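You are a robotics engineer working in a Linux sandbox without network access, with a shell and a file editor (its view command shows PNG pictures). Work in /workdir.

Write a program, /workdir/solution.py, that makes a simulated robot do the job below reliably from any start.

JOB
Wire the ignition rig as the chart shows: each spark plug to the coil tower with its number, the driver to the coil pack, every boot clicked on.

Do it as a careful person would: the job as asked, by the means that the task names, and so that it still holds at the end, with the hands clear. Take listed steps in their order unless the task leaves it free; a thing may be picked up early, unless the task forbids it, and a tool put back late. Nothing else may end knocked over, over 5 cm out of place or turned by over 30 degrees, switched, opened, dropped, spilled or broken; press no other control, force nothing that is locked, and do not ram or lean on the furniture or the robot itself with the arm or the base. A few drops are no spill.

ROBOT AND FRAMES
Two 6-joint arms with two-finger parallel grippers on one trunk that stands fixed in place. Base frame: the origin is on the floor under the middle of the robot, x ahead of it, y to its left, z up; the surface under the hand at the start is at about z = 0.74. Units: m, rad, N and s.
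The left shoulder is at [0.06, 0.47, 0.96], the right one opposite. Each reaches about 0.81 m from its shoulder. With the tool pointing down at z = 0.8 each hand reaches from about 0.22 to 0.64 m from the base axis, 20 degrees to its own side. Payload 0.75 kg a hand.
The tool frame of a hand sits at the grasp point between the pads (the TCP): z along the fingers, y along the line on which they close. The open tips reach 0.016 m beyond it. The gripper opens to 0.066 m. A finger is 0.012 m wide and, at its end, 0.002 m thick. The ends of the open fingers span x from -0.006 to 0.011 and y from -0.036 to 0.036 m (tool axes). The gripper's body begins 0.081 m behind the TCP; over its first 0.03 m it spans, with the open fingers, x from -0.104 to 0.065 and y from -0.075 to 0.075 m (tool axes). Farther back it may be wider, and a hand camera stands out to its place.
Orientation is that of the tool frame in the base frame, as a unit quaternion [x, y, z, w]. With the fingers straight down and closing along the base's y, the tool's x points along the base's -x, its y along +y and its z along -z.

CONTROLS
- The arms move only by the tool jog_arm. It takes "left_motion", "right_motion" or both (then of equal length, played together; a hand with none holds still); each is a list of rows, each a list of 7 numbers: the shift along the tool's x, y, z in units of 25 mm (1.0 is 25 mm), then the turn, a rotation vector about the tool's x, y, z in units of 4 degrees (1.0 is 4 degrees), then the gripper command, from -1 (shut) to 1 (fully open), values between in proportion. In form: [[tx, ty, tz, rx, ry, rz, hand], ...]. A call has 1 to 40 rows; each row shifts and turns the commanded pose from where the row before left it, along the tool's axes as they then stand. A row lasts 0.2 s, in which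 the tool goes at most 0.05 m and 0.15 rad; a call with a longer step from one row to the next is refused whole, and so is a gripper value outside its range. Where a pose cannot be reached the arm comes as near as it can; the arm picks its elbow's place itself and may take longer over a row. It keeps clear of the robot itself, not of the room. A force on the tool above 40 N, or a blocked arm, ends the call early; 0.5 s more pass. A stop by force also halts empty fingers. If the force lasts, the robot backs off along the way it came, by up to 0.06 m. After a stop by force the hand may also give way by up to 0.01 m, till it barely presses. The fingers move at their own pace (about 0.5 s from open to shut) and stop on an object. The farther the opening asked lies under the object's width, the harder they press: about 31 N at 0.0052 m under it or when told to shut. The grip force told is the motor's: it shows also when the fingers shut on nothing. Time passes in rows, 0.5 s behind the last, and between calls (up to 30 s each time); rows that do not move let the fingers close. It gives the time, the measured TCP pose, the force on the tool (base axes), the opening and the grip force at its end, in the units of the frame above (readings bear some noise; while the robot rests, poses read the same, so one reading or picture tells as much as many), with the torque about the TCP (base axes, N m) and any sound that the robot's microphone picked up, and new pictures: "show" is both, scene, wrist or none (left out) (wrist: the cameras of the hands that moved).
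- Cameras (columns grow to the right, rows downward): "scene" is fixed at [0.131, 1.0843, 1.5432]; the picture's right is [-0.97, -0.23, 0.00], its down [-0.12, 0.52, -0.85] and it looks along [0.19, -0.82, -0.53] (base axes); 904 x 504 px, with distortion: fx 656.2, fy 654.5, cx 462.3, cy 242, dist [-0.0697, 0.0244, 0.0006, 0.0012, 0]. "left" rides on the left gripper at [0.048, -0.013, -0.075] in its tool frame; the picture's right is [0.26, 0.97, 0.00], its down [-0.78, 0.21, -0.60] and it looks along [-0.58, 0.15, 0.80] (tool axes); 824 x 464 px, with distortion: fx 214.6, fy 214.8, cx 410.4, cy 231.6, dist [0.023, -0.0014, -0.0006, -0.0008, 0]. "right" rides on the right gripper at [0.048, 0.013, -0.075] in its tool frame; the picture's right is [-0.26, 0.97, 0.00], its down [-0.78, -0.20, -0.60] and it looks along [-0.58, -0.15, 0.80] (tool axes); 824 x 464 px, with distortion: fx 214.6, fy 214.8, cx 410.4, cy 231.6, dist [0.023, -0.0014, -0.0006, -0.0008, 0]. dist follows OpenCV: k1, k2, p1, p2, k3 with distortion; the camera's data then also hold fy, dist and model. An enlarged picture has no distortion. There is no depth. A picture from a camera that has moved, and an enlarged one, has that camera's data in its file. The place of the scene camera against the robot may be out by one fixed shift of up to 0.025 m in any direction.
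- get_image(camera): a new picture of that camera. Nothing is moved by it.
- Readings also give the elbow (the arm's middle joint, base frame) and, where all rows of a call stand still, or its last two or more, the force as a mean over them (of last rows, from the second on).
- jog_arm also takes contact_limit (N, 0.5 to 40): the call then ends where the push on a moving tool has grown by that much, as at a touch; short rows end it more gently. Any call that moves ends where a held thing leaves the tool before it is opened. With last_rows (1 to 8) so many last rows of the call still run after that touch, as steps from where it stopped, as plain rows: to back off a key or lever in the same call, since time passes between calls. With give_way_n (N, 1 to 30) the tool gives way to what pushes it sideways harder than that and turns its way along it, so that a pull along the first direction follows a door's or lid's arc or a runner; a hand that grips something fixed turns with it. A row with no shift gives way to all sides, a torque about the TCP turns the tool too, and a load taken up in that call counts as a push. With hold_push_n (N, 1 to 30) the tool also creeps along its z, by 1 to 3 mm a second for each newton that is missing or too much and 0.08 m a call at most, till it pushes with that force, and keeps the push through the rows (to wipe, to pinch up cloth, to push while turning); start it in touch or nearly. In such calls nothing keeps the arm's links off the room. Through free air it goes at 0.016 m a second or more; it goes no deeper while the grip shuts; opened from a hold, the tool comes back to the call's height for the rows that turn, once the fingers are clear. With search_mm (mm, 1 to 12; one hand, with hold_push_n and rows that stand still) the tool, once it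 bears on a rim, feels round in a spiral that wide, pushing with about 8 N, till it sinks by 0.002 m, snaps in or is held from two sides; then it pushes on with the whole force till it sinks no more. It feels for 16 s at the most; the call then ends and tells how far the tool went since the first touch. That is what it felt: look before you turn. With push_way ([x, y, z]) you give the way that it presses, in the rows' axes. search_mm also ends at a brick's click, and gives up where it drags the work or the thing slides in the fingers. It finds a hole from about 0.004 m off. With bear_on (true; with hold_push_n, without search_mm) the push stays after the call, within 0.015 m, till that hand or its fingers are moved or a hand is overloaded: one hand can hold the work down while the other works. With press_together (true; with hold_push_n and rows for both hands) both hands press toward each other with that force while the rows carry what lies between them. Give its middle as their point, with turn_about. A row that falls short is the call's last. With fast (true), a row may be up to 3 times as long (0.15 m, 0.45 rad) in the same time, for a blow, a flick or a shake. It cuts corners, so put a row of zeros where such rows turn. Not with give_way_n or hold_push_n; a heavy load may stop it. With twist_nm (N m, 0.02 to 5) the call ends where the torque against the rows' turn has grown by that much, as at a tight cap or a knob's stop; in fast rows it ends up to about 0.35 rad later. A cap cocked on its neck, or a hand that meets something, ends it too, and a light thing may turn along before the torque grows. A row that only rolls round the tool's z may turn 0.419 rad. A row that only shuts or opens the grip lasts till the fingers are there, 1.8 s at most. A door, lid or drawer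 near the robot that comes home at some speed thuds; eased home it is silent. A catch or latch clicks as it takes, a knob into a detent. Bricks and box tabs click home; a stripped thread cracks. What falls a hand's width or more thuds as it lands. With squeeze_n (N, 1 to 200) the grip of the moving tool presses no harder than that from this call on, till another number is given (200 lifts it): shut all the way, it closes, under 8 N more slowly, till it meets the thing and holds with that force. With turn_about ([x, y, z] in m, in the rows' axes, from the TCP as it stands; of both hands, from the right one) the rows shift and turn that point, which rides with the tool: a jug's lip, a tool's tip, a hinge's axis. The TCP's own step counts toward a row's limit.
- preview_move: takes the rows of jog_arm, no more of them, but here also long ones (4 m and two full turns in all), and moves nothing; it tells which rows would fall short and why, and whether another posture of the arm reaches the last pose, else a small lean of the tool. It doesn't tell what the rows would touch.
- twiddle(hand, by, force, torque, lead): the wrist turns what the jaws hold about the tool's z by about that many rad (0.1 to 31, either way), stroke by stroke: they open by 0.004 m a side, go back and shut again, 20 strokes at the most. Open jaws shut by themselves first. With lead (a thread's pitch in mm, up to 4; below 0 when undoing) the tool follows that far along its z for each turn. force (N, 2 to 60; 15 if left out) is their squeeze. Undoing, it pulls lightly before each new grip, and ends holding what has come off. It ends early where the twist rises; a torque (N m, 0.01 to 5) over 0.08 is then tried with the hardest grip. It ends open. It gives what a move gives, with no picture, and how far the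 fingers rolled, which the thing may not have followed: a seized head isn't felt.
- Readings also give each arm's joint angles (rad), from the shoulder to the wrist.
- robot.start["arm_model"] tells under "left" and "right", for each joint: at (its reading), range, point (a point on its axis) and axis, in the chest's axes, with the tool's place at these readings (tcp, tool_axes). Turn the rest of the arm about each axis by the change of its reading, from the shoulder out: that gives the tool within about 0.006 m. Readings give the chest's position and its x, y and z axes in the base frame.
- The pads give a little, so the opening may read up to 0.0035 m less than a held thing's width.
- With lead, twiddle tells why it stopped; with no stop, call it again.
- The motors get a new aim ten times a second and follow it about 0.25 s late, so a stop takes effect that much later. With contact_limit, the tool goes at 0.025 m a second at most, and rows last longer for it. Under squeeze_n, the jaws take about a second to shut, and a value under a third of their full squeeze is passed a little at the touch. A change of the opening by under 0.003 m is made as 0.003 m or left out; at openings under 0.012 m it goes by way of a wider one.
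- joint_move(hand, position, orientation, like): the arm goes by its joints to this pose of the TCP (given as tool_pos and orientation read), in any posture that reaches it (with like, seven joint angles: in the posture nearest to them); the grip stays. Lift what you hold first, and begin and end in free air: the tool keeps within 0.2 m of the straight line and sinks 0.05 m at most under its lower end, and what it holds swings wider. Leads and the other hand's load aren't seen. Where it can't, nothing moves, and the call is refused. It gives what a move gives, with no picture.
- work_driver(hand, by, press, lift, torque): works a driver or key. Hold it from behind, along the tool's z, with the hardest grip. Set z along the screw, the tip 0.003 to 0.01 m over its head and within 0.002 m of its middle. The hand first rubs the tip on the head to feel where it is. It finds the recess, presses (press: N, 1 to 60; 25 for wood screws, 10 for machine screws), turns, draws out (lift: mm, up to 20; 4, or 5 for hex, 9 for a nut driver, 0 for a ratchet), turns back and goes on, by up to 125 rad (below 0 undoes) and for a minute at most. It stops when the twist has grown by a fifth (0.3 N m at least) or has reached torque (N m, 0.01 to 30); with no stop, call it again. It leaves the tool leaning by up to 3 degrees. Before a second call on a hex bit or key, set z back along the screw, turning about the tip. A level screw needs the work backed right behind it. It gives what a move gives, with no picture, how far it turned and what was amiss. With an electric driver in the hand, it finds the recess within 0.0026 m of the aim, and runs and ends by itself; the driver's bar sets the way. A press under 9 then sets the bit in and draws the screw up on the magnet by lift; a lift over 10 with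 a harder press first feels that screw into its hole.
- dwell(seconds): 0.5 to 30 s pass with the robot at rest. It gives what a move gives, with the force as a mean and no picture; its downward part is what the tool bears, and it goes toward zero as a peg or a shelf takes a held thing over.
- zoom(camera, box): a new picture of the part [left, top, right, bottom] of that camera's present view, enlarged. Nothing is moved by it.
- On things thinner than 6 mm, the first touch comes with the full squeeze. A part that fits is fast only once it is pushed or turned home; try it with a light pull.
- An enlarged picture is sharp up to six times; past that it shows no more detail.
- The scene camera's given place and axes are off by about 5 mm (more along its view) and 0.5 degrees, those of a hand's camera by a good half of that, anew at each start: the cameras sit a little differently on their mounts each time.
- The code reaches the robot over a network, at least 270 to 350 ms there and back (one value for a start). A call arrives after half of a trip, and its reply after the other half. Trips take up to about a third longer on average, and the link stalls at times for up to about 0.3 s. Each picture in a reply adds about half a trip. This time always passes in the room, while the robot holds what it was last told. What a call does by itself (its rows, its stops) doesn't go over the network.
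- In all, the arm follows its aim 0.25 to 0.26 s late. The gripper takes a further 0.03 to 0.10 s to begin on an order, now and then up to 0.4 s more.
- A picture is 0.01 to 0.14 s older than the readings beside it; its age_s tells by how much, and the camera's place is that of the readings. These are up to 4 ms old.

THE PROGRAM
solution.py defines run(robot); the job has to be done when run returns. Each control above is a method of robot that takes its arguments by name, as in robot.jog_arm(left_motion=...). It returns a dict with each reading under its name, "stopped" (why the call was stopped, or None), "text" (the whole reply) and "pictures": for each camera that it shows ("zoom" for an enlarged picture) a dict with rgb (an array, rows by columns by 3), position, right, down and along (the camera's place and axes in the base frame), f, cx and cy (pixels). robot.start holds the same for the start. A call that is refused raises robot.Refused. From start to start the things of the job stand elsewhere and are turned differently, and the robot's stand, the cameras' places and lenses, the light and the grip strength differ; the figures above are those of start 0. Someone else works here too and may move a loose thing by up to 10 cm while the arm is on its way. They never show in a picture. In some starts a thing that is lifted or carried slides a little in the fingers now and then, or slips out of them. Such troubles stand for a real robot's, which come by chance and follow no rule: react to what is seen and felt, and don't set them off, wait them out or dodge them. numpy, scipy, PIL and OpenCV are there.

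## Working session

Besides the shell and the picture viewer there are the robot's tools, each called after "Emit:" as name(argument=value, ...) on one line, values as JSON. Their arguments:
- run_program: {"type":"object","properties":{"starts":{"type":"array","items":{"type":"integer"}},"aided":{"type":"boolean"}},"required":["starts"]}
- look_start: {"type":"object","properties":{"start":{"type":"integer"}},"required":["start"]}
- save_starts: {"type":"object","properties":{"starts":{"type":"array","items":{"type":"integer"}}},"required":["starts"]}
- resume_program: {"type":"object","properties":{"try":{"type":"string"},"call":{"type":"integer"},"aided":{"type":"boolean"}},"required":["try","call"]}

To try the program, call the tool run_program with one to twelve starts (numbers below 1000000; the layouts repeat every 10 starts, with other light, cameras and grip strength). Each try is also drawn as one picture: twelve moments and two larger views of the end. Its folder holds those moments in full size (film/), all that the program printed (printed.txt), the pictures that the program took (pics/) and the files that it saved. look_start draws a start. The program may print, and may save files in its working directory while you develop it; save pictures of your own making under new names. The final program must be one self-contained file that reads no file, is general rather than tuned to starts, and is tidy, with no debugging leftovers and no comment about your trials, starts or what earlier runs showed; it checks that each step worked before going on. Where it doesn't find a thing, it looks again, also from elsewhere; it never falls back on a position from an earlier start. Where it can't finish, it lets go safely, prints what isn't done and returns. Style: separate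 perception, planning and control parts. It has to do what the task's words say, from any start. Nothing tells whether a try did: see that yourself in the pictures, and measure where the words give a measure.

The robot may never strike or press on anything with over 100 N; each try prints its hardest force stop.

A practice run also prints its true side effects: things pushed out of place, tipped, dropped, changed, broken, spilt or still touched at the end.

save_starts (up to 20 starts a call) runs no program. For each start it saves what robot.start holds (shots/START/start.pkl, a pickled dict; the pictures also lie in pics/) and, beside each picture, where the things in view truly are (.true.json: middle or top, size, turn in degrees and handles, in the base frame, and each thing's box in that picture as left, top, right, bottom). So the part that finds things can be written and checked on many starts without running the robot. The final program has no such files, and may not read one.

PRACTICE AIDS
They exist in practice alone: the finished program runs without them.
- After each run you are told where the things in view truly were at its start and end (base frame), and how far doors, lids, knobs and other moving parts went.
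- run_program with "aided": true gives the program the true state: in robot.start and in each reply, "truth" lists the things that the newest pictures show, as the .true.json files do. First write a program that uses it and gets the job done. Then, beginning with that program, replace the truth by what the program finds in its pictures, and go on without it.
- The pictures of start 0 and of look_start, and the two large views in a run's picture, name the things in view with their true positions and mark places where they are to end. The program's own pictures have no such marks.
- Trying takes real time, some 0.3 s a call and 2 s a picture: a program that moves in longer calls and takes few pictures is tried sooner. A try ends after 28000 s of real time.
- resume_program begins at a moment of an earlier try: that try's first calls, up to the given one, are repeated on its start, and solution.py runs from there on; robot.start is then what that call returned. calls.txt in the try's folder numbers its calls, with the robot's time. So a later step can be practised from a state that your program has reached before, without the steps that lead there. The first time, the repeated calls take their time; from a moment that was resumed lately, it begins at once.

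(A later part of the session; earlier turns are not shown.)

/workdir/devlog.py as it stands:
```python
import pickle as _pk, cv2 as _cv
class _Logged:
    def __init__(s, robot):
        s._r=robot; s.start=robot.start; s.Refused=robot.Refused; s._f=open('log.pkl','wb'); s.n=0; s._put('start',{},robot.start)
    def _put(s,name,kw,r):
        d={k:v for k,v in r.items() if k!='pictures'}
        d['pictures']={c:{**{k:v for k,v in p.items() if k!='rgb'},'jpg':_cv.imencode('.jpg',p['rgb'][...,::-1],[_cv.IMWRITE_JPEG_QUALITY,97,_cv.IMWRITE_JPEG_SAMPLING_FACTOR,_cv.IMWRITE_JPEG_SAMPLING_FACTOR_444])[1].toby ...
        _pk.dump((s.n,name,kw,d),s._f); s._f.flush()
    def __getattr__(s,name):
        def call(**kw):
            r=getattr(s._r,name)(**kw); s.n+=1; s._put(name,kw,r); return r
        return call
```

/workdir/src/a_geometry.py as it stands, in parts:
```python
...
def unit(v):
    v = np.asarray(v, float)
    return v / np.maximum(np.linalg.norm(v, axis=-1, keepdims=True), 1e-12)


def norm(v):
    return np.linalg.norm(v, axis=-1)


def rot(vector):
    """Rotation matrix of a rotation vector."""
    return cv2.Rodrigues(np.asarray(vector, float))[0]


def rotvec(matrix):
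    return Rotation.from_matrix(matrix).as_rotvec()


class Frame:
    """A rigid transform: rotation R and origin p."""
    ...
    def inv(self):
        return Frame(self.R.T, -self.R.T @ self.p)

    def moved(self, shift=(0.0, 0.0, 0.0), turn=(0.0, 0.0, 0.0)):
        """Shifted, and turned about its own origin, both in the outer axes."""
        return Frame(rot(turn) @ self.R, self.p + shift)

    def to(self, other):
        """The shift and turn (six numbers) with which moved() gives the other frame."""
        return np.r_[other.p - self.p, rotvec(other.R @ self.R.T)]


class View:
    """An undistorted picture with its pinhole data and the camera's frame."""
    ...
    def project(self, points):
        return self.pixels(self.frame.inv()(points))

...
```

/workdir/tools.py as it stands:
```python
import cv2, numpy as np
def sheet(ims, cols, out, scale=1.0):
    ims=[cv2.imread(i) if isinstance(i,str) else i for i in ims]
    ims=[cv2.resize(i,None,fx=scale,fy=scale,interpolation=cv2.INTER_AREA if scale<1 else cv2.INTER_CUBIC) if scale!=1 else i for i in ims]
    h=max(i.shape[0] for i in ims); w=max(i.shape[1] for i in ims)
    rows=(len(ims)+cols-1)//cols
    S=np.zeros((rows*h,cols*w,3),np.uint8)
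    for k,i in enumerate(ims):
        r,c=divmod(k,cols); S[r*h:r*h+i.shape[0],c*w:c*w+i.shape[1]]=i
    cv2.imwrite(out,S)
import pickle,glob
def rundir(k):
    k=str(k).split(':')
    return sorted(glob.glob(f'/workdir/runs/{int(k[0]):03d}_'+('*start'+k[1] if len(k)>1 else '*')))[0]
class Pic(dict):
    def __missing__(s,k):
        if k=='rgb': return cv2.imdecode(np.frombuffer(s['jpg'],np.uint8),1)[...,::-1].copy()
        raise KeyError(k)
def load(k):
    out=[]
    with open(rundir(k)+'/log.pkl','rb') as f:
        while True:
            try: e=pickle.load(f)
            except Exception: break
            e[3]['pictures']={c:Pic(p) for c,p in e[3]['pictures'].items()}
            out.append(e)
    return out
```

View /workdir/view/a.jpg

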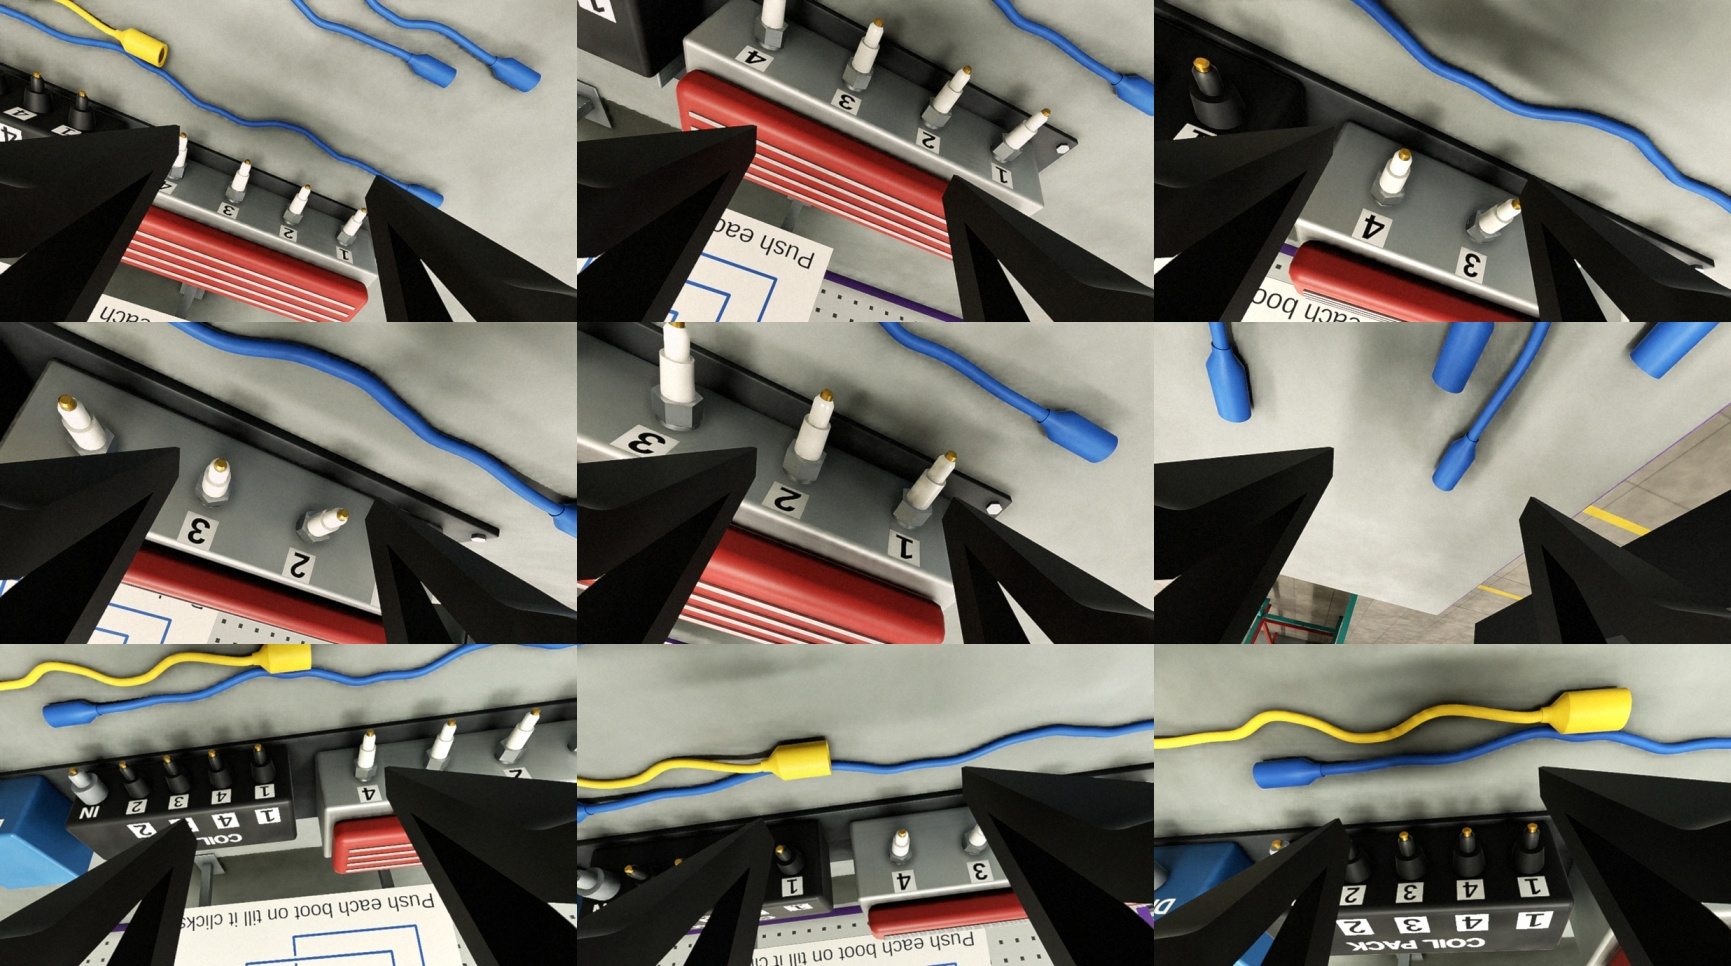

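```bash
cd /workdir; cat > src/b_kinematics.py <<'E'


class Kinematics:
    """One arm's six moving joints, from the robot's own arm model."""

    MOVING = [0, 1, 3, 4, 5, 6]

    def __init__(self, model, chest):
        take = lambda key: np.array(model[key], float)[self.MOVING]
        self.at, self.limits = take("at"), take("range")
        self.points, self.axes = chest(take("point")), unit(take("axis") @ chest.R.T)
        axes = Rotation.from_matrix(np.array(model["tool_axes"], float).T).as_matrix()
        self.tool = chest @ Frame(axes, model["tcp"])

    def chain(self, q):
        """The tool's frame and each joint's point and axis."""
        frame, points, axes = Frame(), [], []
        for point, axis, angle in zip(self.points, self.axes, q - self.at):
            points.append(frame(point))
            axes.append(frame.R @ axis)
            turn = rot(axis * angle)
            frame = frame @ Frame(turn, point - turn @ point)
        return frame @ self.tool, np.array(points), np.array(axes)

    def forward(self, q):
        return self.chain(q)[0]

    def jacobian(self, q):
        tool, points, axes = self.chain(q)
        return tool, np.vstack([np.cross(axes, tool.p - points).T, axes.T])

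    def inverse(self, goal, q):
        """Joint angles near q that put the tool at goal, or None."""
        for _ in range(40):
            tool, jacobian = self.jacobian(q)
            error = tool.to(goal)
            if norm(error) < 1e-6:
                return q
            step = np.linalg.solve(jacobian.T @ jacobian + 1e-6 * np.eye(6), jacobian.T @ error)
            q = q + step * min(1.0, 0.4 / np.abs(step).max())
        return None

    def margin(self, q):
        """Each joint's distance from the ends of its range."""
        return np.minimum(q - self.limits[:, 0], self.limits[:, 1] - q)
E
cat > t2.py <<'E'
from tools import *
np.set_printoptions(precision=1,suppress=True,linewidth=200)
for f in('a_geometry','b_kinematics'): exec(open(f'src/{f}.py').read())
A=load('3:2')
s=A[0][3]; h='left'
K=Kinematics(s['arm_model'][h],Frame(np.array(s['chest axes']).T,s['chest position']))
rd=lambda r:Frame(Rotation.from_quat(r[h+'_orientation']).as_matrix(),r[h+'_tool_pos'])
cmd=rd(s); qp=K.at
for n,name,kw,r in A:
    if h+'_motion' in kw:
        path=[]
        for row in kw[h+'_motion']:
            cmd=cmd@Frame(rot(np.radians(np.array(row[3:6])*4)),np.array(row[:3])*.025); path.append(cmd)
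        q=np.array(r[h+'_joint angles'])[K.MOVING]
        qm=K.inverse(rd(r),q); qc=K.inverse(cmd,q); ql=K.inverse(path[-4],q)
        J=K.jacobian(qm)[1]
        print(n,'fk',K.forward(q).to(rd(r))[:3]*1e3,'lag',(qc-qm)*1e3,'dir',np.sign(qc-ql).astype(int),'tau*10',-10*J.T@np.r_[r[h+'_wrist_force'],r[h+'_torque']])
E
python3 t2.py
```

```text
1 fk [ 0.   0.2 -0.2] lag [ -1.3 -15.1  11.8 -11.7 -10.5  -0.8] dir [-1 -1  1  1 -1 -1] tau*10 [-3.1  4.1 38.3 -1.9 19.9 -0.4]
2 fk [ 0.1  0.3 -0.3] lag [ 11.6  -7.6 -23.7 -19.1   6.2  23.1] dir [-1  1 -1  1  1  1] tau*10 [ -0.7  -8.7 -42.2   1.  -25.5   0.3]
3 fk [0.1 0.2 0.7] lag [  7.2 -19.1 -18.8 -10.5   1.4  12.5] dir [-1  1 -1 -1  1 -1] tau*10 [ -1.5  -8.9 -41.9  -1.6 -20.1  -0.9]
16 fk [0.4 0.2 0.2] lag [  8.1   2.1 -25.8 -16.5   6.8  14.5] dir [ 1  1 -1  1  1  1] tau*10 [  3.5 -10.3 -40.4   3.1 -19.    0.1]
17 fk [-0.1 -0.1  0.3] lag [  4.1  18.3 -18.8 -12.9  -0.7   7. ] dir [ 1  1 -1  1  1  1] tau*10 [  1.2  -7.6 -36.3   0.8 -21.5   0.4]
20 fk [0.4 0.4 0.1] lag [ -1.6  15.4 -19.   -3.3   9.   -1.3] dir [ 1  1 -1  1  1  1] tau*10 [ -1.8 -17.3 -51.6  -1.  -29.1   0.3]
22 fk [-0.  -0.8  0.8] lag [ -8.2   4.7  12.1  -5.2 -12.9   3.4] dir [-1  1  1 -1 -1  1] tau*10 [-3.3 24.2 21.1  0.5  4.4 -0.1]
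24 fk [-0.1 -0.2  0.4] lag [-10.5 -28.    7.7   0.7  -4.5  -9.8] dir [ 1 -1  1 -1 -1  1] tau*10 [-11.7  -4.4  37.5   3.4  22.   -0.1]
26 fk [ 0.3  0.4 -0.2] lag [-13.1  13.7   7.5 -10.1 -10.6   1.8] dir [-1  1  1 -1 -1  1] tau*10 [-6.8 21.6 21.5  1.3  4.7 -0.8]
28 fk [0.1 0.3 0.3] lag [-5.2 11.5 -8.8  2.5 -4.2 -5.2] dir [ 1  1 -1  1  1 -1] tau*10 [ 16.5 -12.  -46.4  -4.6 -25.3  -0.1]
30 fk [-0.1 -0.2  0.4] lag [-11.2 -22.5   7.1 -11.3  -8.8   8.5] dir [-1 -1  1 -1 -1  1] tau*10 [-12.5 -11.4  29.    5.1  13.7  -0.7]
32 fk [0.1 0.3 0.5] lag [ -6.8 -18.6  -6.3 -15.3  -8.7   9.5] dir [-1 -1 -1  1 -1 -1] tau*10 [ -2.1 -29.5 -13.1  -0.   -4.9   0.5]
34 fk [ 0.4 -0.1  0.6] lag [ -5.6 -20.1 -12.   -9.7   0.    2.7] dir [-1 -1 -1 -1  1 -1] tau*10 [ -7.2 -33.4 -27.2  -1.4  -6.6   0.1]
36 fk [0.2 0.5 0.2] lag [ -1.4  14.8 -11.8  -7.2  -1.2  12.7] dir [ 1  1 -1 -1  1  1] tau*10 [ 13.9 -10.4 -45.3  -4.4 -26.5   0.1]
38 fk [0.2 0.2 0.1] lag [-10.7 -11.9 -14.6   1.6   7.3 -10.9] dir [-1  1 -1  1  1 -1] tau*10 [ -2.  -29.5 -37.1  -1.5 -13.1   0.2]
40 fk [-0.2  0.2  0.5] lag [ -1.6  13.4 -18.    2.8   1.3  -4.4] dir [ 1  1 -1 -1  1  1] tau*10 [ 18.2  -9.6 -43.2  -4.4 -27.1  -0.2]
42 fk [ 0.   0.1 -0.2] lag [-14.4 -10.2   7.  -15.7  -6.8   4. ] dir [-1 -1  1 -1 -1  1] tau*10 [-13.7  -6.2  24.7   6.   12.    0.1]
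44 fk [-0.2  0.   0.2] lag [ -7.2  18.5 -18.6   0.1   9.8   3. ] dir [-1  1 -1  1  1  1] tau*10 [  7.5  -8.1 -42.   -3.  -22.    0.4]
46 fk [-0.3 -0.2  0.3] lag [ -7.5  17.5 -16.6   0.6  -2.8  -4.8] dir [-1  1 -1  1  1 -1] tau*10 [ -2.2  -4.9 -31.   -0.6 -20.2  -0.2]
48 fk [-0.2 -0.4  0.1] lag [-15.1   4.8   1.1  22.3 -11.8 -32.6] dir [-1 -1  1  1 -1 -1] tau*10 [-3.6  4.1 34.5  0.6 14.9  0.2]
50 fk [ 0.2 -0.2  0.4] lag [  4.6  19.9 -18.   -7.5   1.8  12.2] dir [-1  1 -1 -1  1  1] tau*10 [ -3.5  -8.7 -42.   -0.9 -19.6   0.3]
```

```bash
cd /workdir; cat > exp.py <<'E'
DOWN=np.diag([-1.,1,-1])
def ori(pitch,yaw=0,roll=0): return Rotation.from_euler('ZXY',[yaw,roll,-pitch],degrees=True).as_matrix()@DOWN
def run(robot):
    robot=_Logged(robot)
    s=robot.start; h='left'
    K=Kinematics(s['arm_model'][h],Frame(np.array(s['chest axes']).T,s['chest position']))
    cmd=[K.tool]
    def go(F,g=1,still=0,step=0.03,**k):
        d=cmd[0].to(F); n=int(max(1,np.ceil(norm(d[:3])/step),np.ceil(norm(d[3:])/0.12)))
        rows=[];P=cmd[0]
        for i in range(1,n+1):
            N=cmd[0].moved(d[:3]*i/n,d[3:]*i/n); S=P.inv()@N; P=N
            rows.append([*map(float,S.p/.025),*map(float,np.degrees(rotvec(S.R))/4),g])
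        cmd[0]=F
        return robot.jog_arm(**{h+'_motion':rows+[[0,0,0,0,0,0,g]]*still},**k)
    F=Frame(ori(30),[0.47,0.14,0.87])
    go(F)
    q0=K.inverse(F,K.at)
    for j in range(6):
        for i,k in enumerate([*range(1,9),*range(7,-9,-1),*range(-7,1)]):
            q=q0.copy(); q[j]+=k*0.006
            go(K.forward(q))
            if i%4==3: robot.zoom(camera=h,box=[206,80,618,312])
    for rep in range(2):
        for k in [*range(1,9),*range(7,-1,-1)]:
            go(F.moved([0.005*k,0,0]),still=rep*3)
    go(F.moved([0,0,0.03]))
    for i in range(6): robot.dwell(seconds=1.0)
E
cat devlog.py src/a_geometry.py src/b_kinematics.py exp.py > solution.py
```

```text
(no output)
```

Emit:
run_program(starts=[9], aided=true)

```text
start 9: the program ran to its end; ended at 292 s after 280 calls; force stops 0; side effects: none; picture: runs/004_start9/film.png
truly, at the start (base frame, m): blue lead middle [0.248, 0.078, 0.745]; blue lead boot middle [0.243, 0.351, 0.749], turned 1.0 degrees; blue lead boot middle [0.254, -0.195, 0.749], turned -179.0 degrees; blue lead middle [0.298, 0.08, 0.745]; blue lead boot middle [0.299, 0.354, 0.749], turned 0.0 degrees; blue lead boot middle [0.297, -0.192, 0.749], turned 180.0 degrees; blue lead middle [0.343, 0.071, 0.745]; blue lead boot middle [0.347, 0.344, 0.749], turned -1.0 degrees; blue lead boot middle [0.339, -0.202, 0.749], turned 179.0 degrees; blue lead middle [0.413, 0.077, 0.745]; blue lead boot middle [0.444, 0.349, 0.749], turned -6.0 degrees; blue lead boot middle [0.383, -0.194, 0.749], turned 173.0 degrees; yellow lead middle [0.473, -0.046, 0.746]; yellow lead boot middle [0.46, 0.116, 0.751], turned -175.0 degrees; yellow lead boot middle [0.486, -0.209, 0.751], turned -175.0 degrees
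truly, at the end (base frame, m): blue lead middle [0.248, 0.078, 0.745]; blue lead boot middle [0.243, 0.351, 0.749], turned 1.0 degrees; blue lead boot middle [0.254, -0.195, 0.749], turned -179.0 degrees; blue lead middle [0.298, 0.08, 0.745]; blue lead boot middle [0.299, 0.354, 0.749], turned 0.0 degrees; blue lead boot middle [0.297, -0.192, 0.749], turned 180.0 degrees; blue lead middle [0.343, 0.071, 0.745]; blue lead boot middle [0.347, 0.344, 0.749], turned -1.0 degrees; blue lead boot middle [0.339, -0.202, 0.749], turned 179.0 degrees; blue lead middle [0.413, 0.077, 0.745]; blue lead boot middle [0.444, 0.349, 0.749], turned -6.0 degrees; blue lead boot middle [0.383, -0.194, 0.749], turned 173.0 degrees; yellow lead middle [0.473, -0.046, 0.746]; yellow lead boot middle [0.46, 0.116, 0.751], turned -175.0 degrees; yellow lead boot middle [0.486, -0.209, 0.751], turned -175.0 degrees
```

```bash
cd /workdir; cat > t2.py <<'E'
from tools import *
np.set_printoptions(precision=1,suppress=True,linewidth=200)
for f in('a_geometry','b_kinematics'): exec(open(f'src/{f}.py').read())
A=load('4')
s=A[0][3]; h='left'
K=Kinematics(s['arm_model'][h],Frame(np.array(s['chest axes']).T,s['chest position']))
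rd=lambda r:Frame(Rotation.from_quat(r[h+'_orientation']).as_matrix(),r[h+'_tool_pos'])
cmd=K.tool; QC=[];QM=[];E=[];T=[]
for n,name,kw,r in A:
    if name in('jog_arm','dwell'):
        for row in kw.get(h+'_motion',[]):
            cmd=cmd@Frame(rot(np.radians(np.array(row[3:6])*4)),np.array(row[:3])*.025)
        q=np.array(r[h+'_joint angles'])[K.MOVING]
        QM.append(K.inverse(rd(r),q)); QC.append(K.inverse(cmd,q)); E.append(cmd.to(rd(r)))
        T.append(-K.jacobian(q)[1].T@np.r_[r[h+'_wrist_force'],r[h+'_torque']])
QC=np.array(QC);QM=np.array(QM);E=np.array(E);T=np.array(T)
im=np.full((7*150,1500,3),255,np.uint8)
def pl(y,row,sc,col):
    cv2.polylines(im,[np.c_[np.arange(len(y))*6+10,row*150+75-y*sc].astype(np.int32)],False,col,1,cv2.LINE_AA)
for j in range(6):
    pl(QC[:,j]-QC[0,j],j,1400,(0,0,0)); pl(QM[:,j]-QC[0,j],j,1400,(0,0,255)); pl(T[:,j],j,12,(0,160,0))
for j,c in enumerate([(0,0,255),(0,160,0),(255,0,0)]): pl(E[:,j],6,7000,c)
pl(E[:,0]*0,6,1,(0,0,0))
cv2.imwrite('view/a.png',im)
print((E[193:]*1e3)[:,:3].T)
E
python3 t2.py
```

```text
[[ -1.8  -1.8  -1.8  -2.2  -2.5  -1.8  -1.7  -2.3   1.8   0.9  -0.1  -0.6  -0.   -0.1   0.4  -0.1  -4.   -3.   -2.6  -2.2  -1.4  -0.9  -1.2  -1.9   2.7   1.4   0.8   0.3   0.2  -0.1   0.5   0.4
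   -1.8  -1.7  -1.4  -1.2  -1.2  -1.2  -1.2]
 [  0.2  -0.7  -0.7  -0.6  -1.1  -0.8  -1.1  -0.7   0.3   0.6   0.9   1.3   1.2   1.8   0.8   1.1   1.6   0.6  -0.8  -1.3  -1.1  -0.7  -0.5  -0.5  -0.9   0.4   0.9   0.9   1.1   1.6   1.4   1.2
    2.5   2.4   1.8   1.6   1.4   0.8   0.8]
 [  0.1   2.4   1.8   2.6   2.8   2.7   3.1   1.9   0.1  -5.  -10.7 -13.7 -13.1 -13.3 -12.8 -13.  -12.1  -6.7  -1.7   1.8   1.    2.7   2.2   1.1   1.   -5.3 -10.1 -14.1 -13.6 -13.5 -13.2 -12.2
  -17.8 -16.6 -15.9 -15.  -14.3 -13.5 -12.9]]
```

View /workdir/view/a.png

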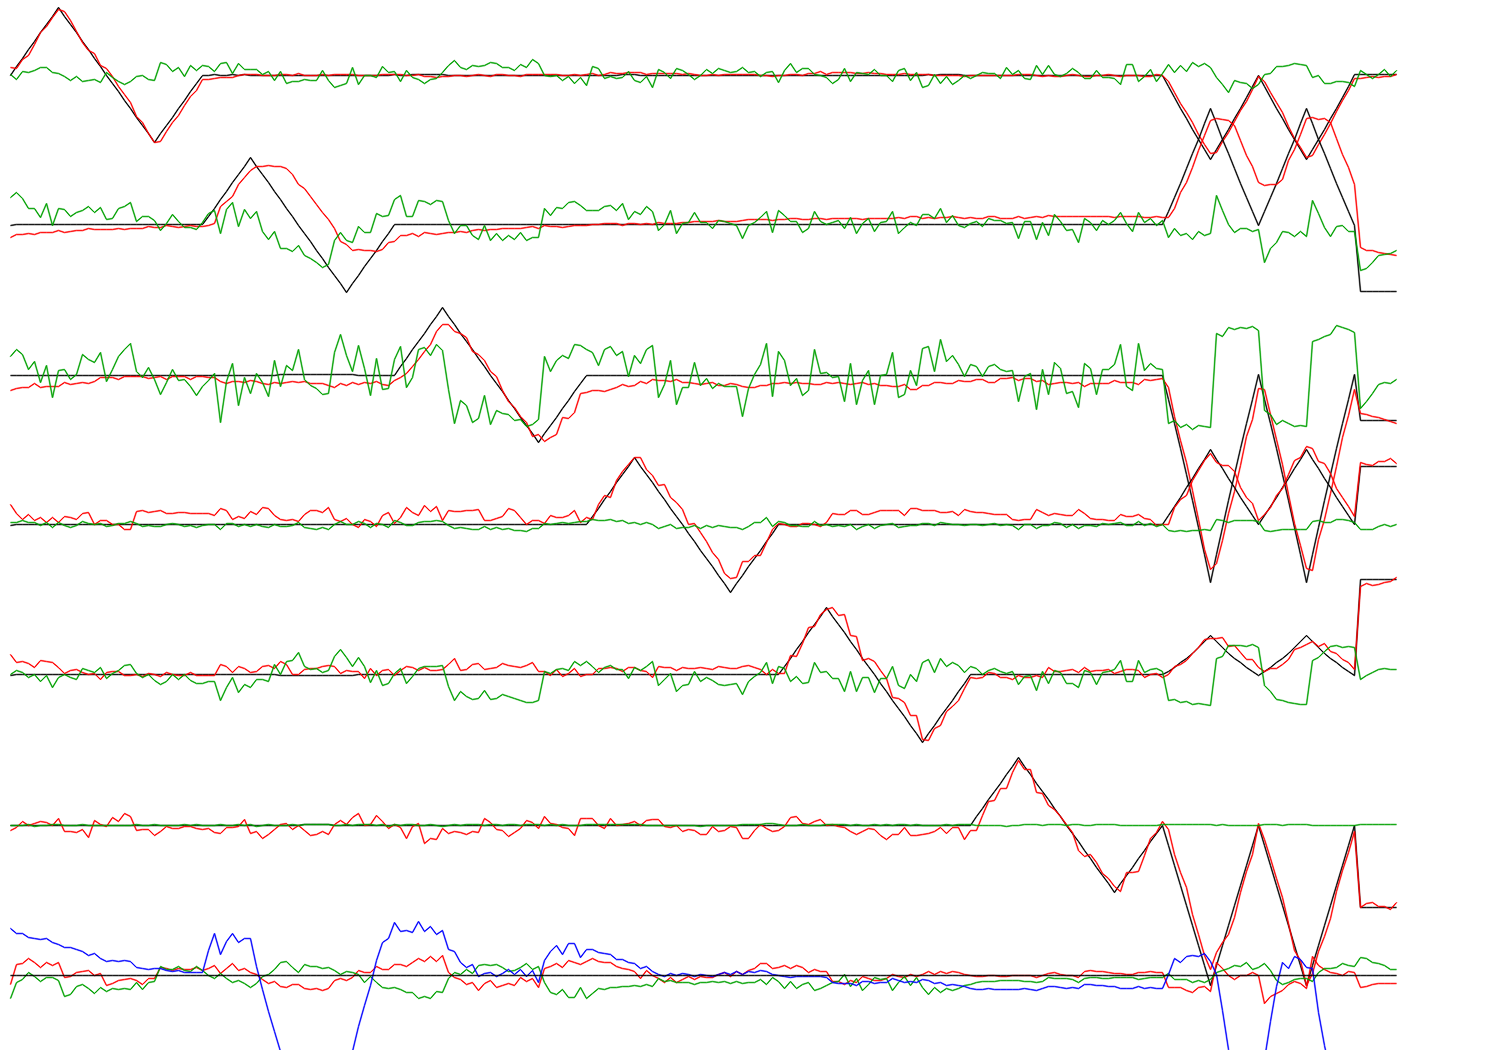

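```bash
cd /workdir
cat > t3.py <<'E'
from tools import *
np.set_printoptions(precision=4,suppress=True,linewidth=200)
exec(open('src/a_geometry.py').read())
TY=np.array([.31,.24,.17,.10,0,-.042,-.084,-.126,-.174,-.30])
def brass(v):
    im=cv2.GaussianBlur(v.rgb.astype(np.float32),(0,0),0.8); r,g,b=im.transpose(2,0,1)
    m=((r-b)/(r+12)>0.45)&(g>0.5*r)&(r>40)
    m=cv2.morphologyEx(m.astype(np.uint8),cv2.MORPH_CLOSE,np.ones((3,3)))
    out=[]
    for c in cv2.findContours(m,cv2.RETR_EXTERNAL,cv2.CHAIN_APPROX_NONE)[0]:
        h=cv2.convexHull(c); M=cv2.moments(h); (_,_),rad=cv2.minEnclosingCircle(h)
        if M['m00']>12 and rad<22 and M['m00']>0.55*np.pi*rad*rad: out.append([M['m10']/M['m00'],M['m01']/M['m00'],rad])
    return np.array(out).reshape(-1,3)
if __name__=='__main__':
    A=load('3:2');B=load('3:12')
    V=lambda L,i:View(L[i][3]['pictures']['zoom'])
    tips=np.c_[TY*0+.002,TY,TY*0]
    def fit(L):
        vs=[V(L,i) for i in range(8,12)]; bl=[brass(v) for v in vs]
        def res(x):
            F=Frame(rot(Z*x[3]),x[:3]); o=[]
            for v,b in zip(vs,bl):
                p=v.project(F(tips))
                for q in b: d=p-q[:2]; o+=list(d[norm(d).argmin()])
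            return o
        s=least_squares(res,[.501,-.007,.814,0],loss='cauchy',x_scale=.01); print(s.x,s.fun.round(1)); return vs,Frame(rot(Z*s.x[3]),s.x[:3])
    va,Fa=fit(A); vb,Fb=fit(B)
    def rect(v,F,o,ax,ay,w,h,s=8):
        u,t=np.meshgrid(np.arange(w*s)/s/1e3,np.arange(h*s)/s/1e3)
        P=np.array(o)+u[...,None]*ax+t[...,None]*ay
        px=v.project(F(P)).astype(np.float32); im=cv2.remap(v.rgb[...,::-1],px[...,0],px[...,1],cv2.INTER_CUBIC)
        for k in range(0,w,5): im[:(12 if k%10==0 else 6),k*s]=(0,0,255); im[::5*s,k*s]=(0,0,255); im[1::5*s,k*s]=(0,0,255)
        for k in range(0,h,5): im[k*s,:(12 if k%10==0 else 6)]=(0,0,255)
        return im
    ims=[]
    for v,F,k in((va[0],Fa,0),(vb[3],Fb,7),(vb[3],Fb,8),(va[3],Fa,9)):
        c=F.inv()(v.frame.p)-tips[k]; n=unit(np.cross(X,c)); n*=-np.sign(n[2])
        ims.append(rect(v,F,np.array([-.01,TY[k],0])-n*.02,X,n,80,40))
    sheet(ims,2,'view/a.png')
    pickle.dump((Fa.R,Fa.p,Fb.R,Fb.p),open('view/F.pkl','wb'))
E
python3 t3.py
```

```text
[ 0.5055 -0.0179  0.8078  0.0026] [ 0.   0.2  0.1 -0.2 -0.2 -0.2 -0.1 -0.  -0.  -0.1 -0.4 -0.2  0.3 -0.1 -0.3  0.2  0.2  0.   0.2  0.   0.4  0.1  0.4 -0.  -0.5 -0.1  0.5  0.1  0.   0.2  0.1  0.4  0.4  0.1 -0.6  0.  -0.6 -0.3]
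[ 0.4996 -0.0093  0.8189 -0.005 ] [-0.4  0.3  0.2  0.3  0.2  0.2  0.1  0.1  0.  -0.  -0.2  0.3 -0.3  0.3 -0.1  0.2  0.1 -0.   0.3  0.   0.4  0.3  0.1 -0.1  0.5 -0.2  0.1  0.3 -0.2 -0.2 -0.1 -0.1 -0.3  0.1  0.3 -0.5 -0.3 -2.1  0.8
  0.2  0.3 -0.5 -0.2 -0.2 -0.4 -0.3 -0.4 -0.2]
```

View /workdir/view/a.png

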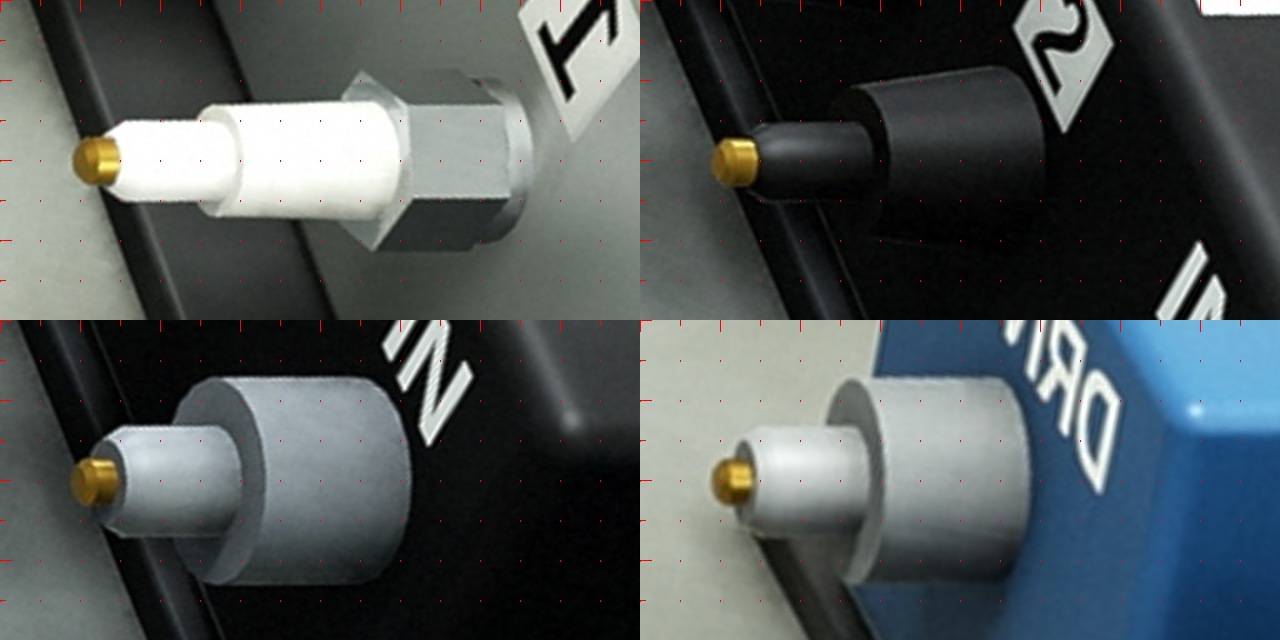

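```bash
cd /workdir; cat > t4.py <<'E'
from t3 import *
A=load('3:2');B=load('3:12')
V=lambda L,i:View(L[i][3]['pictures']['zoom'])
a=pickle.load(open('view/F.pkl','rb'));Fa=Frame(*a[:2]);Fb=Frame(*a[2:])
def rect(v,F,o,ax,ay,w,h,s=8):
    u,t=np.meshgrid(np.arange(w*s)/s/1e3,np.arange(h*s)/s/1e3)
    P=np.array(o)+u[...,None]*ax+t[...,None]*ay
    px=v.project(F(P)).astype(np.float32); return cv2.remap(v.rgb[...,::-1],px[...,0],px[...,1],cv2.INTER_CUBIC),P
def grid(im,s):
    im=im.copy(); im[::10*s,::2]=(0,0,255); im[::2,::10*s]=(0,0,255); return im
def comps(im,P,t):
    m=(im.min(2)>t).astype(np.uint8); n,lab,st,_=cv2.connectedComponentsWithStats(m)
    for x,y,w,h,ar in st[1:]:
        if 150<ar<40000: print('   ',(P[y,x]*1e3).round(1),(P[y+h-1,x+w-1]*1e3).round(1),ar)
ims=[]
for nm,v,F,o,ax,ay,w,h,t in [('eng',V(A,8),Fa,[.0518,.36,.07],-Y,-Z,150,150,190),('engB',V(B,9),Fb,[.0518,.20,.07],-Y,-Z,150,150,130),('coil',V(B,11),Fb,[.0348,-.06,.07],-Y,-Z,150,150,90),('coilA',V(A,11),Fa,[.0348,-.06,.07],-Y,-Z,150,150,120),('drv',V(B,11),Fb,[.0348,-.22,.07],-Y,-Z,150,150,95),('drvA',V(A,11),Fa,[.0348,-.22,.07],-Y,-Z,150,150,125),
   ('top',V(A,11),Fa,[.14,.04,.0382],-Y,-X,150,150,150),('topB',V(B,10),Fb,[.14,.04,.0382],-Y,-X,150,150,150),('plate',V(A,12),Fa,[.14,.42,-.066],-Y,-X,150,150,255),('plateB',V(B,15),Fb,[.14,-.25,-.066],-Y,-X,150,150,255),('red',V(A,9),Fa,[.17,.2,.062],-Y,-X,150,150,150),('redB',V(B,9),Fb,[.17,.2,.062],-Y,-X,150,150,150)]:
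    im,P=rect(v,F,o,ax,ay,w,h,9); print(nm); comps(im,P,t); ims.append(grid(cv2.resize(im,None,fx=1/3,fy=1/3,interpolation=cv2.INTER_AREA),3))
sheet(ims,4,'view/a.png')
ims=[]
for v,px,r in((V(A,39),(725,160),.0095),(V(A,58),(322,166),.0115),(V(A,70),(185,183),.0095),(V(A,70),(620,93),.0115)):
    c=v.rgb[max(0,px[1]-60):px[1]+60,px[0]-90:px[0]+90,::-1]; ims.append(cv2.resize(c,None,fx=4,fy=4,interpolation=cv2.INTER_CUBIC))
sheet(ims,2,'view/b.jpg')
E
python3 t4.py
```

```text
eng
    [ 51.8 318.3  34.8] [ 51.8 298.6  15.1] 21955
    [ 51.8 248.   34.7] [ 51.8 228.3  15. ] 20098
    [ 51.8 313.6   8.6] [ 51.8 306.9   3.6] 1695
    [ 51.8 243.3   8.3] [ 51.8 236.1   3.1] 1927
    [ 51.8 243.8  -1.4] [ 51.8 236.7  -9.6] 325
    [ 51.8 236.7  -9.9] [ 51.8 229.9 -17.8] 253
    [ 51.8 227.1 -12.8] [ 51.8 210.1 -43.1] 22098
engB
    [ 51.8 200.   35.4] [ 51.8 195.1  34.3] 284
    [ 51.8 135.4  35.4] [ 51.8 127.   34.3] 430
    [51.8 64.4 35.3] [51.8 60.7 34.6] 166
    [ 51.8 183.4  34.9] [ 51.8 162.9  14.8] 24410
    [ 51.8 113.2  34.8] [51.8 92.7 14.9] 22717
    [ 51.8 106.2  29. ] [ 51.8 101.7  22.4] 1323
    [ 51.8 200.    8.9] [ 51.8 165.4 -26.2] 34470
    [ 51.8 192.6 -72.1] [ 51.8 182.9 -78.3] 397
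coil
    [  34.8 -124.    70. ] [  34.8 -167.8   46.7] 32855
    [ 34.8 -97.3  43. ] [  34.8 -102.2   40.3] 208
    [  34.8 -157.6   42.9] [  34.8 -200.8   40. ] 5203
    [ 34.8 -74.1  30. ] [ 34.8 -92.4  13.8] 18507
    [  34.8 -116.    29.9] [  34.8 -134.3   13.8] 19257
    [  34.8 -164.6   28.4] [  34.8 -167.8   15. ] 3328
    [  34.8 -169.8   28.3] [  34.8 -181.6   14.9] 8752
    [  34.8 -127.3  -20.4] [  34.8 -156.4  -48.1] 27352
    [ 34.8 -82.8 -36.4] [ 34.8 -89.8 -44.8] 1103
    [ 34.8 -75.6 -46.7] [ 34.8 -80.4 -51.3] 408
    [  34.8 -127.8  -46.9] [  34.8 -131.8  -51.1] 268
    [  34.8 -113.9  -59.4] [  34.8 -154.1  -79.9] 36135
    [ 34.8 -60.  -62.6] [ 34.8 -63.2 -69.1] 1016
    [ 34.8 -71.9 -62.4] [  34.8 -104.4  -79.9] 25257
    [ 34.8 -81.2 -70.4] [ 34.8 -83.  -72.3] 157
    [ 34.8 -68.1 -76.7] [ 34.8 -71.4 -79.9] 454
coilA
    [ 34.8 -66.4  70. ] [  34.8 -122.7   47. ] 33749
    [ 34.8 -60.   62.1] [ 34.8 -81.2  47. ] 10766
    [ 34.8 -60.   56.3] [ 34.8 -61.8  53.8] 263
    [ 34.8 -75.9  30.2] [ 34.8 -94.6  13.8] 19970
    [  34.8 -118.    30.1] [  34.8 -136.9   13.7] 19969
    [  34.8 -167.    28.4] [  34.8 -170.8   14.8] 3776
    [  34.8 -172.3   28.4] [  34.8 -184.7   14.8] 9577
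    [ 34.8 -90.9 -35. ] [  34.8 -104.7  -46. ] 2030
    [  34.8 -135.7  -35.1] [  34.8 -149.6  -45.8] 1980
    [  34.8 -180.1  -35.3] [  34.8 -195.   -45.8] 1964
    [  34.8 -164.8  -58.9] [  34.8 -204.8  -79.9] 26690
    [ 34.8 -79.7 -65.2] [  34.8 -108.8  -79.9] 15549
    [  34.8 -123.9  -65.7] [  34.8 -155.6  -79.9] 16033
    [ 34.8 -60.  -74.2] [ 34.8 -67.2 -79.9] 1813
drv
    [  34.8 -251.    70. ] [  34.8 -367.2   39.8] 29803
    [  34.8 -347.7   70. ] [  34.8 -351.    65.8] 428
    [  34.8 -354.4   70. ] [  34.8 -356.4   67.8] 194
    [  34.8 -345.8   69.8] [  34.8 -347.3   67.8] 178
    [  34.8 -339.8   67.1] [  34.8 -340.9   64.6] 161
    [  34.8 -354.3   61.6] [  34.8 -357.    58.2] 185
    [  34.8 -264.    30.3] [  34.8 -275.9   17. ] 8097
    [  34.8 -277.7   30.3] [  34.8 -289.8   17. ] 8411
    [  34.8 -291.3   30.3] [  34.8 -294.4   17. ] 3229
    [  34.8 -295.6   30.3] [  34.8 -308.1   17. ] 5827
    [  34.8 -309.3   30.3] [  34.8 -320.3   17. ] 7677
    [  34.8 -322.    30.3] [  34.8 -334.1   17. ] 8429
    [  34.8 -271.4   12.1] [  34.8 -304.3  -19.4] 38690
    [  34.8 -262.2  -20.6] [  34.8 -286.   -47.9] 24813
drvA
    [  34.8 -241.4   43.8] [  34.8 -246.6   40.7] 644
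    [  34.8 -266.8   30.4] [  34.8 -279.6   16.7] 9539
    [  34.8 -280.6   30.3] [  34.8 -293.4   16.7] 9804
    [  34.8 -294.4   30.3] [  34.8 -298.2   16.7] 3981
    [  34.8 -298.8   30.3] [  34.8 -311.9   16.7] 7256
    [  34.8 -312.4   30.3] [  34.8 -324.1   16.6] 8358
    [  34.8 -325.2   26.7] [  34.8 -338.1   16.6] 5256
    [  34.8 -220.   -14.3] [  34.8 -228.   -22.2] 707
    [  34.8 -220.   -22. ] [  34.8 -255.2  -51. ] 31186
    [  34.8 -253.7  -57.6] [  34.8 -255.7  -59.1] 161
    [  34.8 -360.2  -61.4] [  34.8 -369.9  -77.3] 9032
    [  34.8 -360.8  -72.3] [  34.8 -365.3  -74.9] 271
top
    [140.   40.   38.2] [136.1  32.9  38.2] 2315
    [125.4  40.   38.2] [121.2  32.9  38.2] 2418
    [110.6  40.   38.2] [106.3  33.   38.2] 2397
    [ 90.  -33.7  38.2] [ 75.4 -47.3  38.2] 7941
    [ 90.  -48.   38.2] [ 75.3 -62.7  38.2] 9854
    [ 89.9 -64.   38.2] [ 75.6 -67.9  38.2] 4228
    [ 89.9 -86.8  38.2] [ 75.7 -99.1  38.2] 8454
    [ 89.8 -69.4  38.2] [ 75.6 -80.7  38.2] 5882
    [ 89.8 -98.1  38.2] [  75.6 -109.9   38.2] 7806
    [63.9 11.4 38.2] [ 41.3 -11.3  38.2] 33405
    [ 63.9 -30.6  38.2] [ 41.3 -53.3  38.2] 30516
    [ 63.8 -72.4  38.2] [ 41.3 -95.3  38.2] 32878
    [ 58.  -37.9  38.2] [ 49.8 -43.4  38.2] 2092
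    [29.1 37.7 38.2] [18.3  1.2 38.2] 12368
    [29.1 -2.9 38.2] [ 18.3 -40.1  38.2] 10990
    [ 29.1 -43.3  38.2] [ 18.3 -81.6  38.2] 11716
    [ 29.  -83.8  38.2] [  18.2 -109.9   38.2] 8742
    [ 25.4 -16.7  38.2] [ 22.3 -25.6  38.2] 550
topB
    [140.   16.6  38.2] [105.   -1.8  38.2] 7399
    [140.   -7.1  38.2] [122.7 -22.4  38.2] 3080
    [140.  -22.8  38.2] [122.3 -55.   38.2] 16596
    [140.  -47.1  38.2] [137.3 -50.8  38.2] 236
    [138.7 -53.3  38.2] [136.3 -55.   38.2] 201
    [138.4 -55.8  38.2] [136.1 -59.4  38.2] 321
    [137.2 -14.2  38.2] [135.1 -15.9  38.2] 205
    [134.8 -21.7  38.2] [131.8 -23.8  38.2] 258
    [132.4 -79.3  38.2] [128.6 -83.4  38.2] 644
    [131.1  -9.9  38.2] [127.1 -13.7  38.2] 458
    [130.8 -16.4  38.2] [128.3 -19.3  38.2] 274
    [129.1 -55.2  38.2] [126.2 -57.9  38.2] 335
    [128.8 -23.9  38.2] [116.1 -32.8  38.2] 3386
    [126.  -53.   38.2] [124.3 -55.9  38.2] 210
    [123.9 -32.7  38.2] [120.9 -34.9  38.2] 245
    [122.1  -6.9  38.2] [119.4 -10.6  38.2] 268
    [120.8 -20.7  38.2] [118.1 -25.   38.2] 268
    [120.2   0.4  38.2] [117.6  -1.9  38.2] 209
    [115.4 -30.4  38.2] [110.7 -43.2  38.2] 985
    [114.8 -24.9  38.2] [110.7 -28.2  38.2] 323
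    [114.3 -34.3  38.2] [111.8 -37.7  38.2] 229
    [114.   -9.3  38.2] [110.7 -12.8  38.2] 346
    [112.8 -14.9  38.2] [110.7 -17.8  38.2] 303
    [112.7 -19.1  38.2] [110.7 -23.4  38.2] 286
    [112.4   2.2  38.2] [110.6  -0.1  38.2] 179
    [112.2 -99.1  38.2] [ 110.6 -107.    38.2] 602
    [111.3 -85.7  38.2] [110.6 -92.1  38.2] 243
    [ 89.9 -33.3  38.2] [ 75.4 -47.   38.2] 7703
    [ 89.9 -47.8  38.2] [ 75.3 -62.1  38.2] 9317
    [ 89.7 -63.7  38.2] [ 75.6 -67.3  38.2] 4035
    [ 89.7 -69.2  38.2] [ 75.6 -80.1  38.2] 5554
    [ 89.7 -86.6  38.2] [ 75.6 -98.4  38.2] 8010
    [ 89.7 -97.8  38.2] [  75.6 -109.9   38.2] 7554
    [63.7 11.2 38.2] [ 41.3 -11.6  38.2] 32905
    [ 63.7 -30.9  38.2] [ 41.3 -53.6  38.2] 29405
    [ 63.7 -72.9  38.2] [ 41.3 -95.3  38.2] 31300
    [ 57.6 -38.2  38.2] [ 49.7 -43.4  38.2] 1868
    [28.9 -0.4 38.2] [ 18.  -34.8  38.2] 11628
    [ 28.8 -42.   38.2] [ 18.  -75.2  38.2] 10375
    [ 28.8 -83.2  38.2] [  18.  -109.9   38.2] 10080
    [ 25.3 -56.1  38.2] [ 22.1 -60.9  38.2] 475
plate
plateB
red
    [133.3 200.   62. ] [129.1 101.1  62. ] 32373
    [119. 200.  62.] [114.9  96.1  62. ] 33785
    [104.8 200.   62. ] [100.7  91.1  62. ] 35353
    [ 90.6 200.   62. ] [86.4 86.2 62. ] 36996
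    [ 31.9 200.   62. ] [ 22.  186.4  62. ] 4501
    [ 31.9 156.8  62. ] [ 20.1 119.9  62. ] 12513
    [ 27.6 144.9  62. ] [ 23.2 134.7  62. ] 885
redB
    [153.3  96.6  62. ] [140.6  87.3  62. ] 490
    [133.6 105.1  62. ] [129.3  88.9  62. ] 4950
    [132.9  60.3  62. ] [125.1  50.1  62. ] 307
    [119.2 115.6  62. ] [115.   88.8  62. ] 8463
    [104.9 126.   62. ] [100.8  88.7  62. ] 11757
    [ 90.7 136.3  62. ] [86.4 88.4 62. ] 15398
    [ 31.3 142.2  62. ] [ 20.1 102.2  62. ] 11774
    [31.2 75.2 62. ] [20.1 50.1 62. ] 8014
    [27.1 57.8 62. ] [22.8 50.1 62. ] 761
    [ 26.1 181.7  62. ] [ 20.1 168.2  62. ] 3046
```

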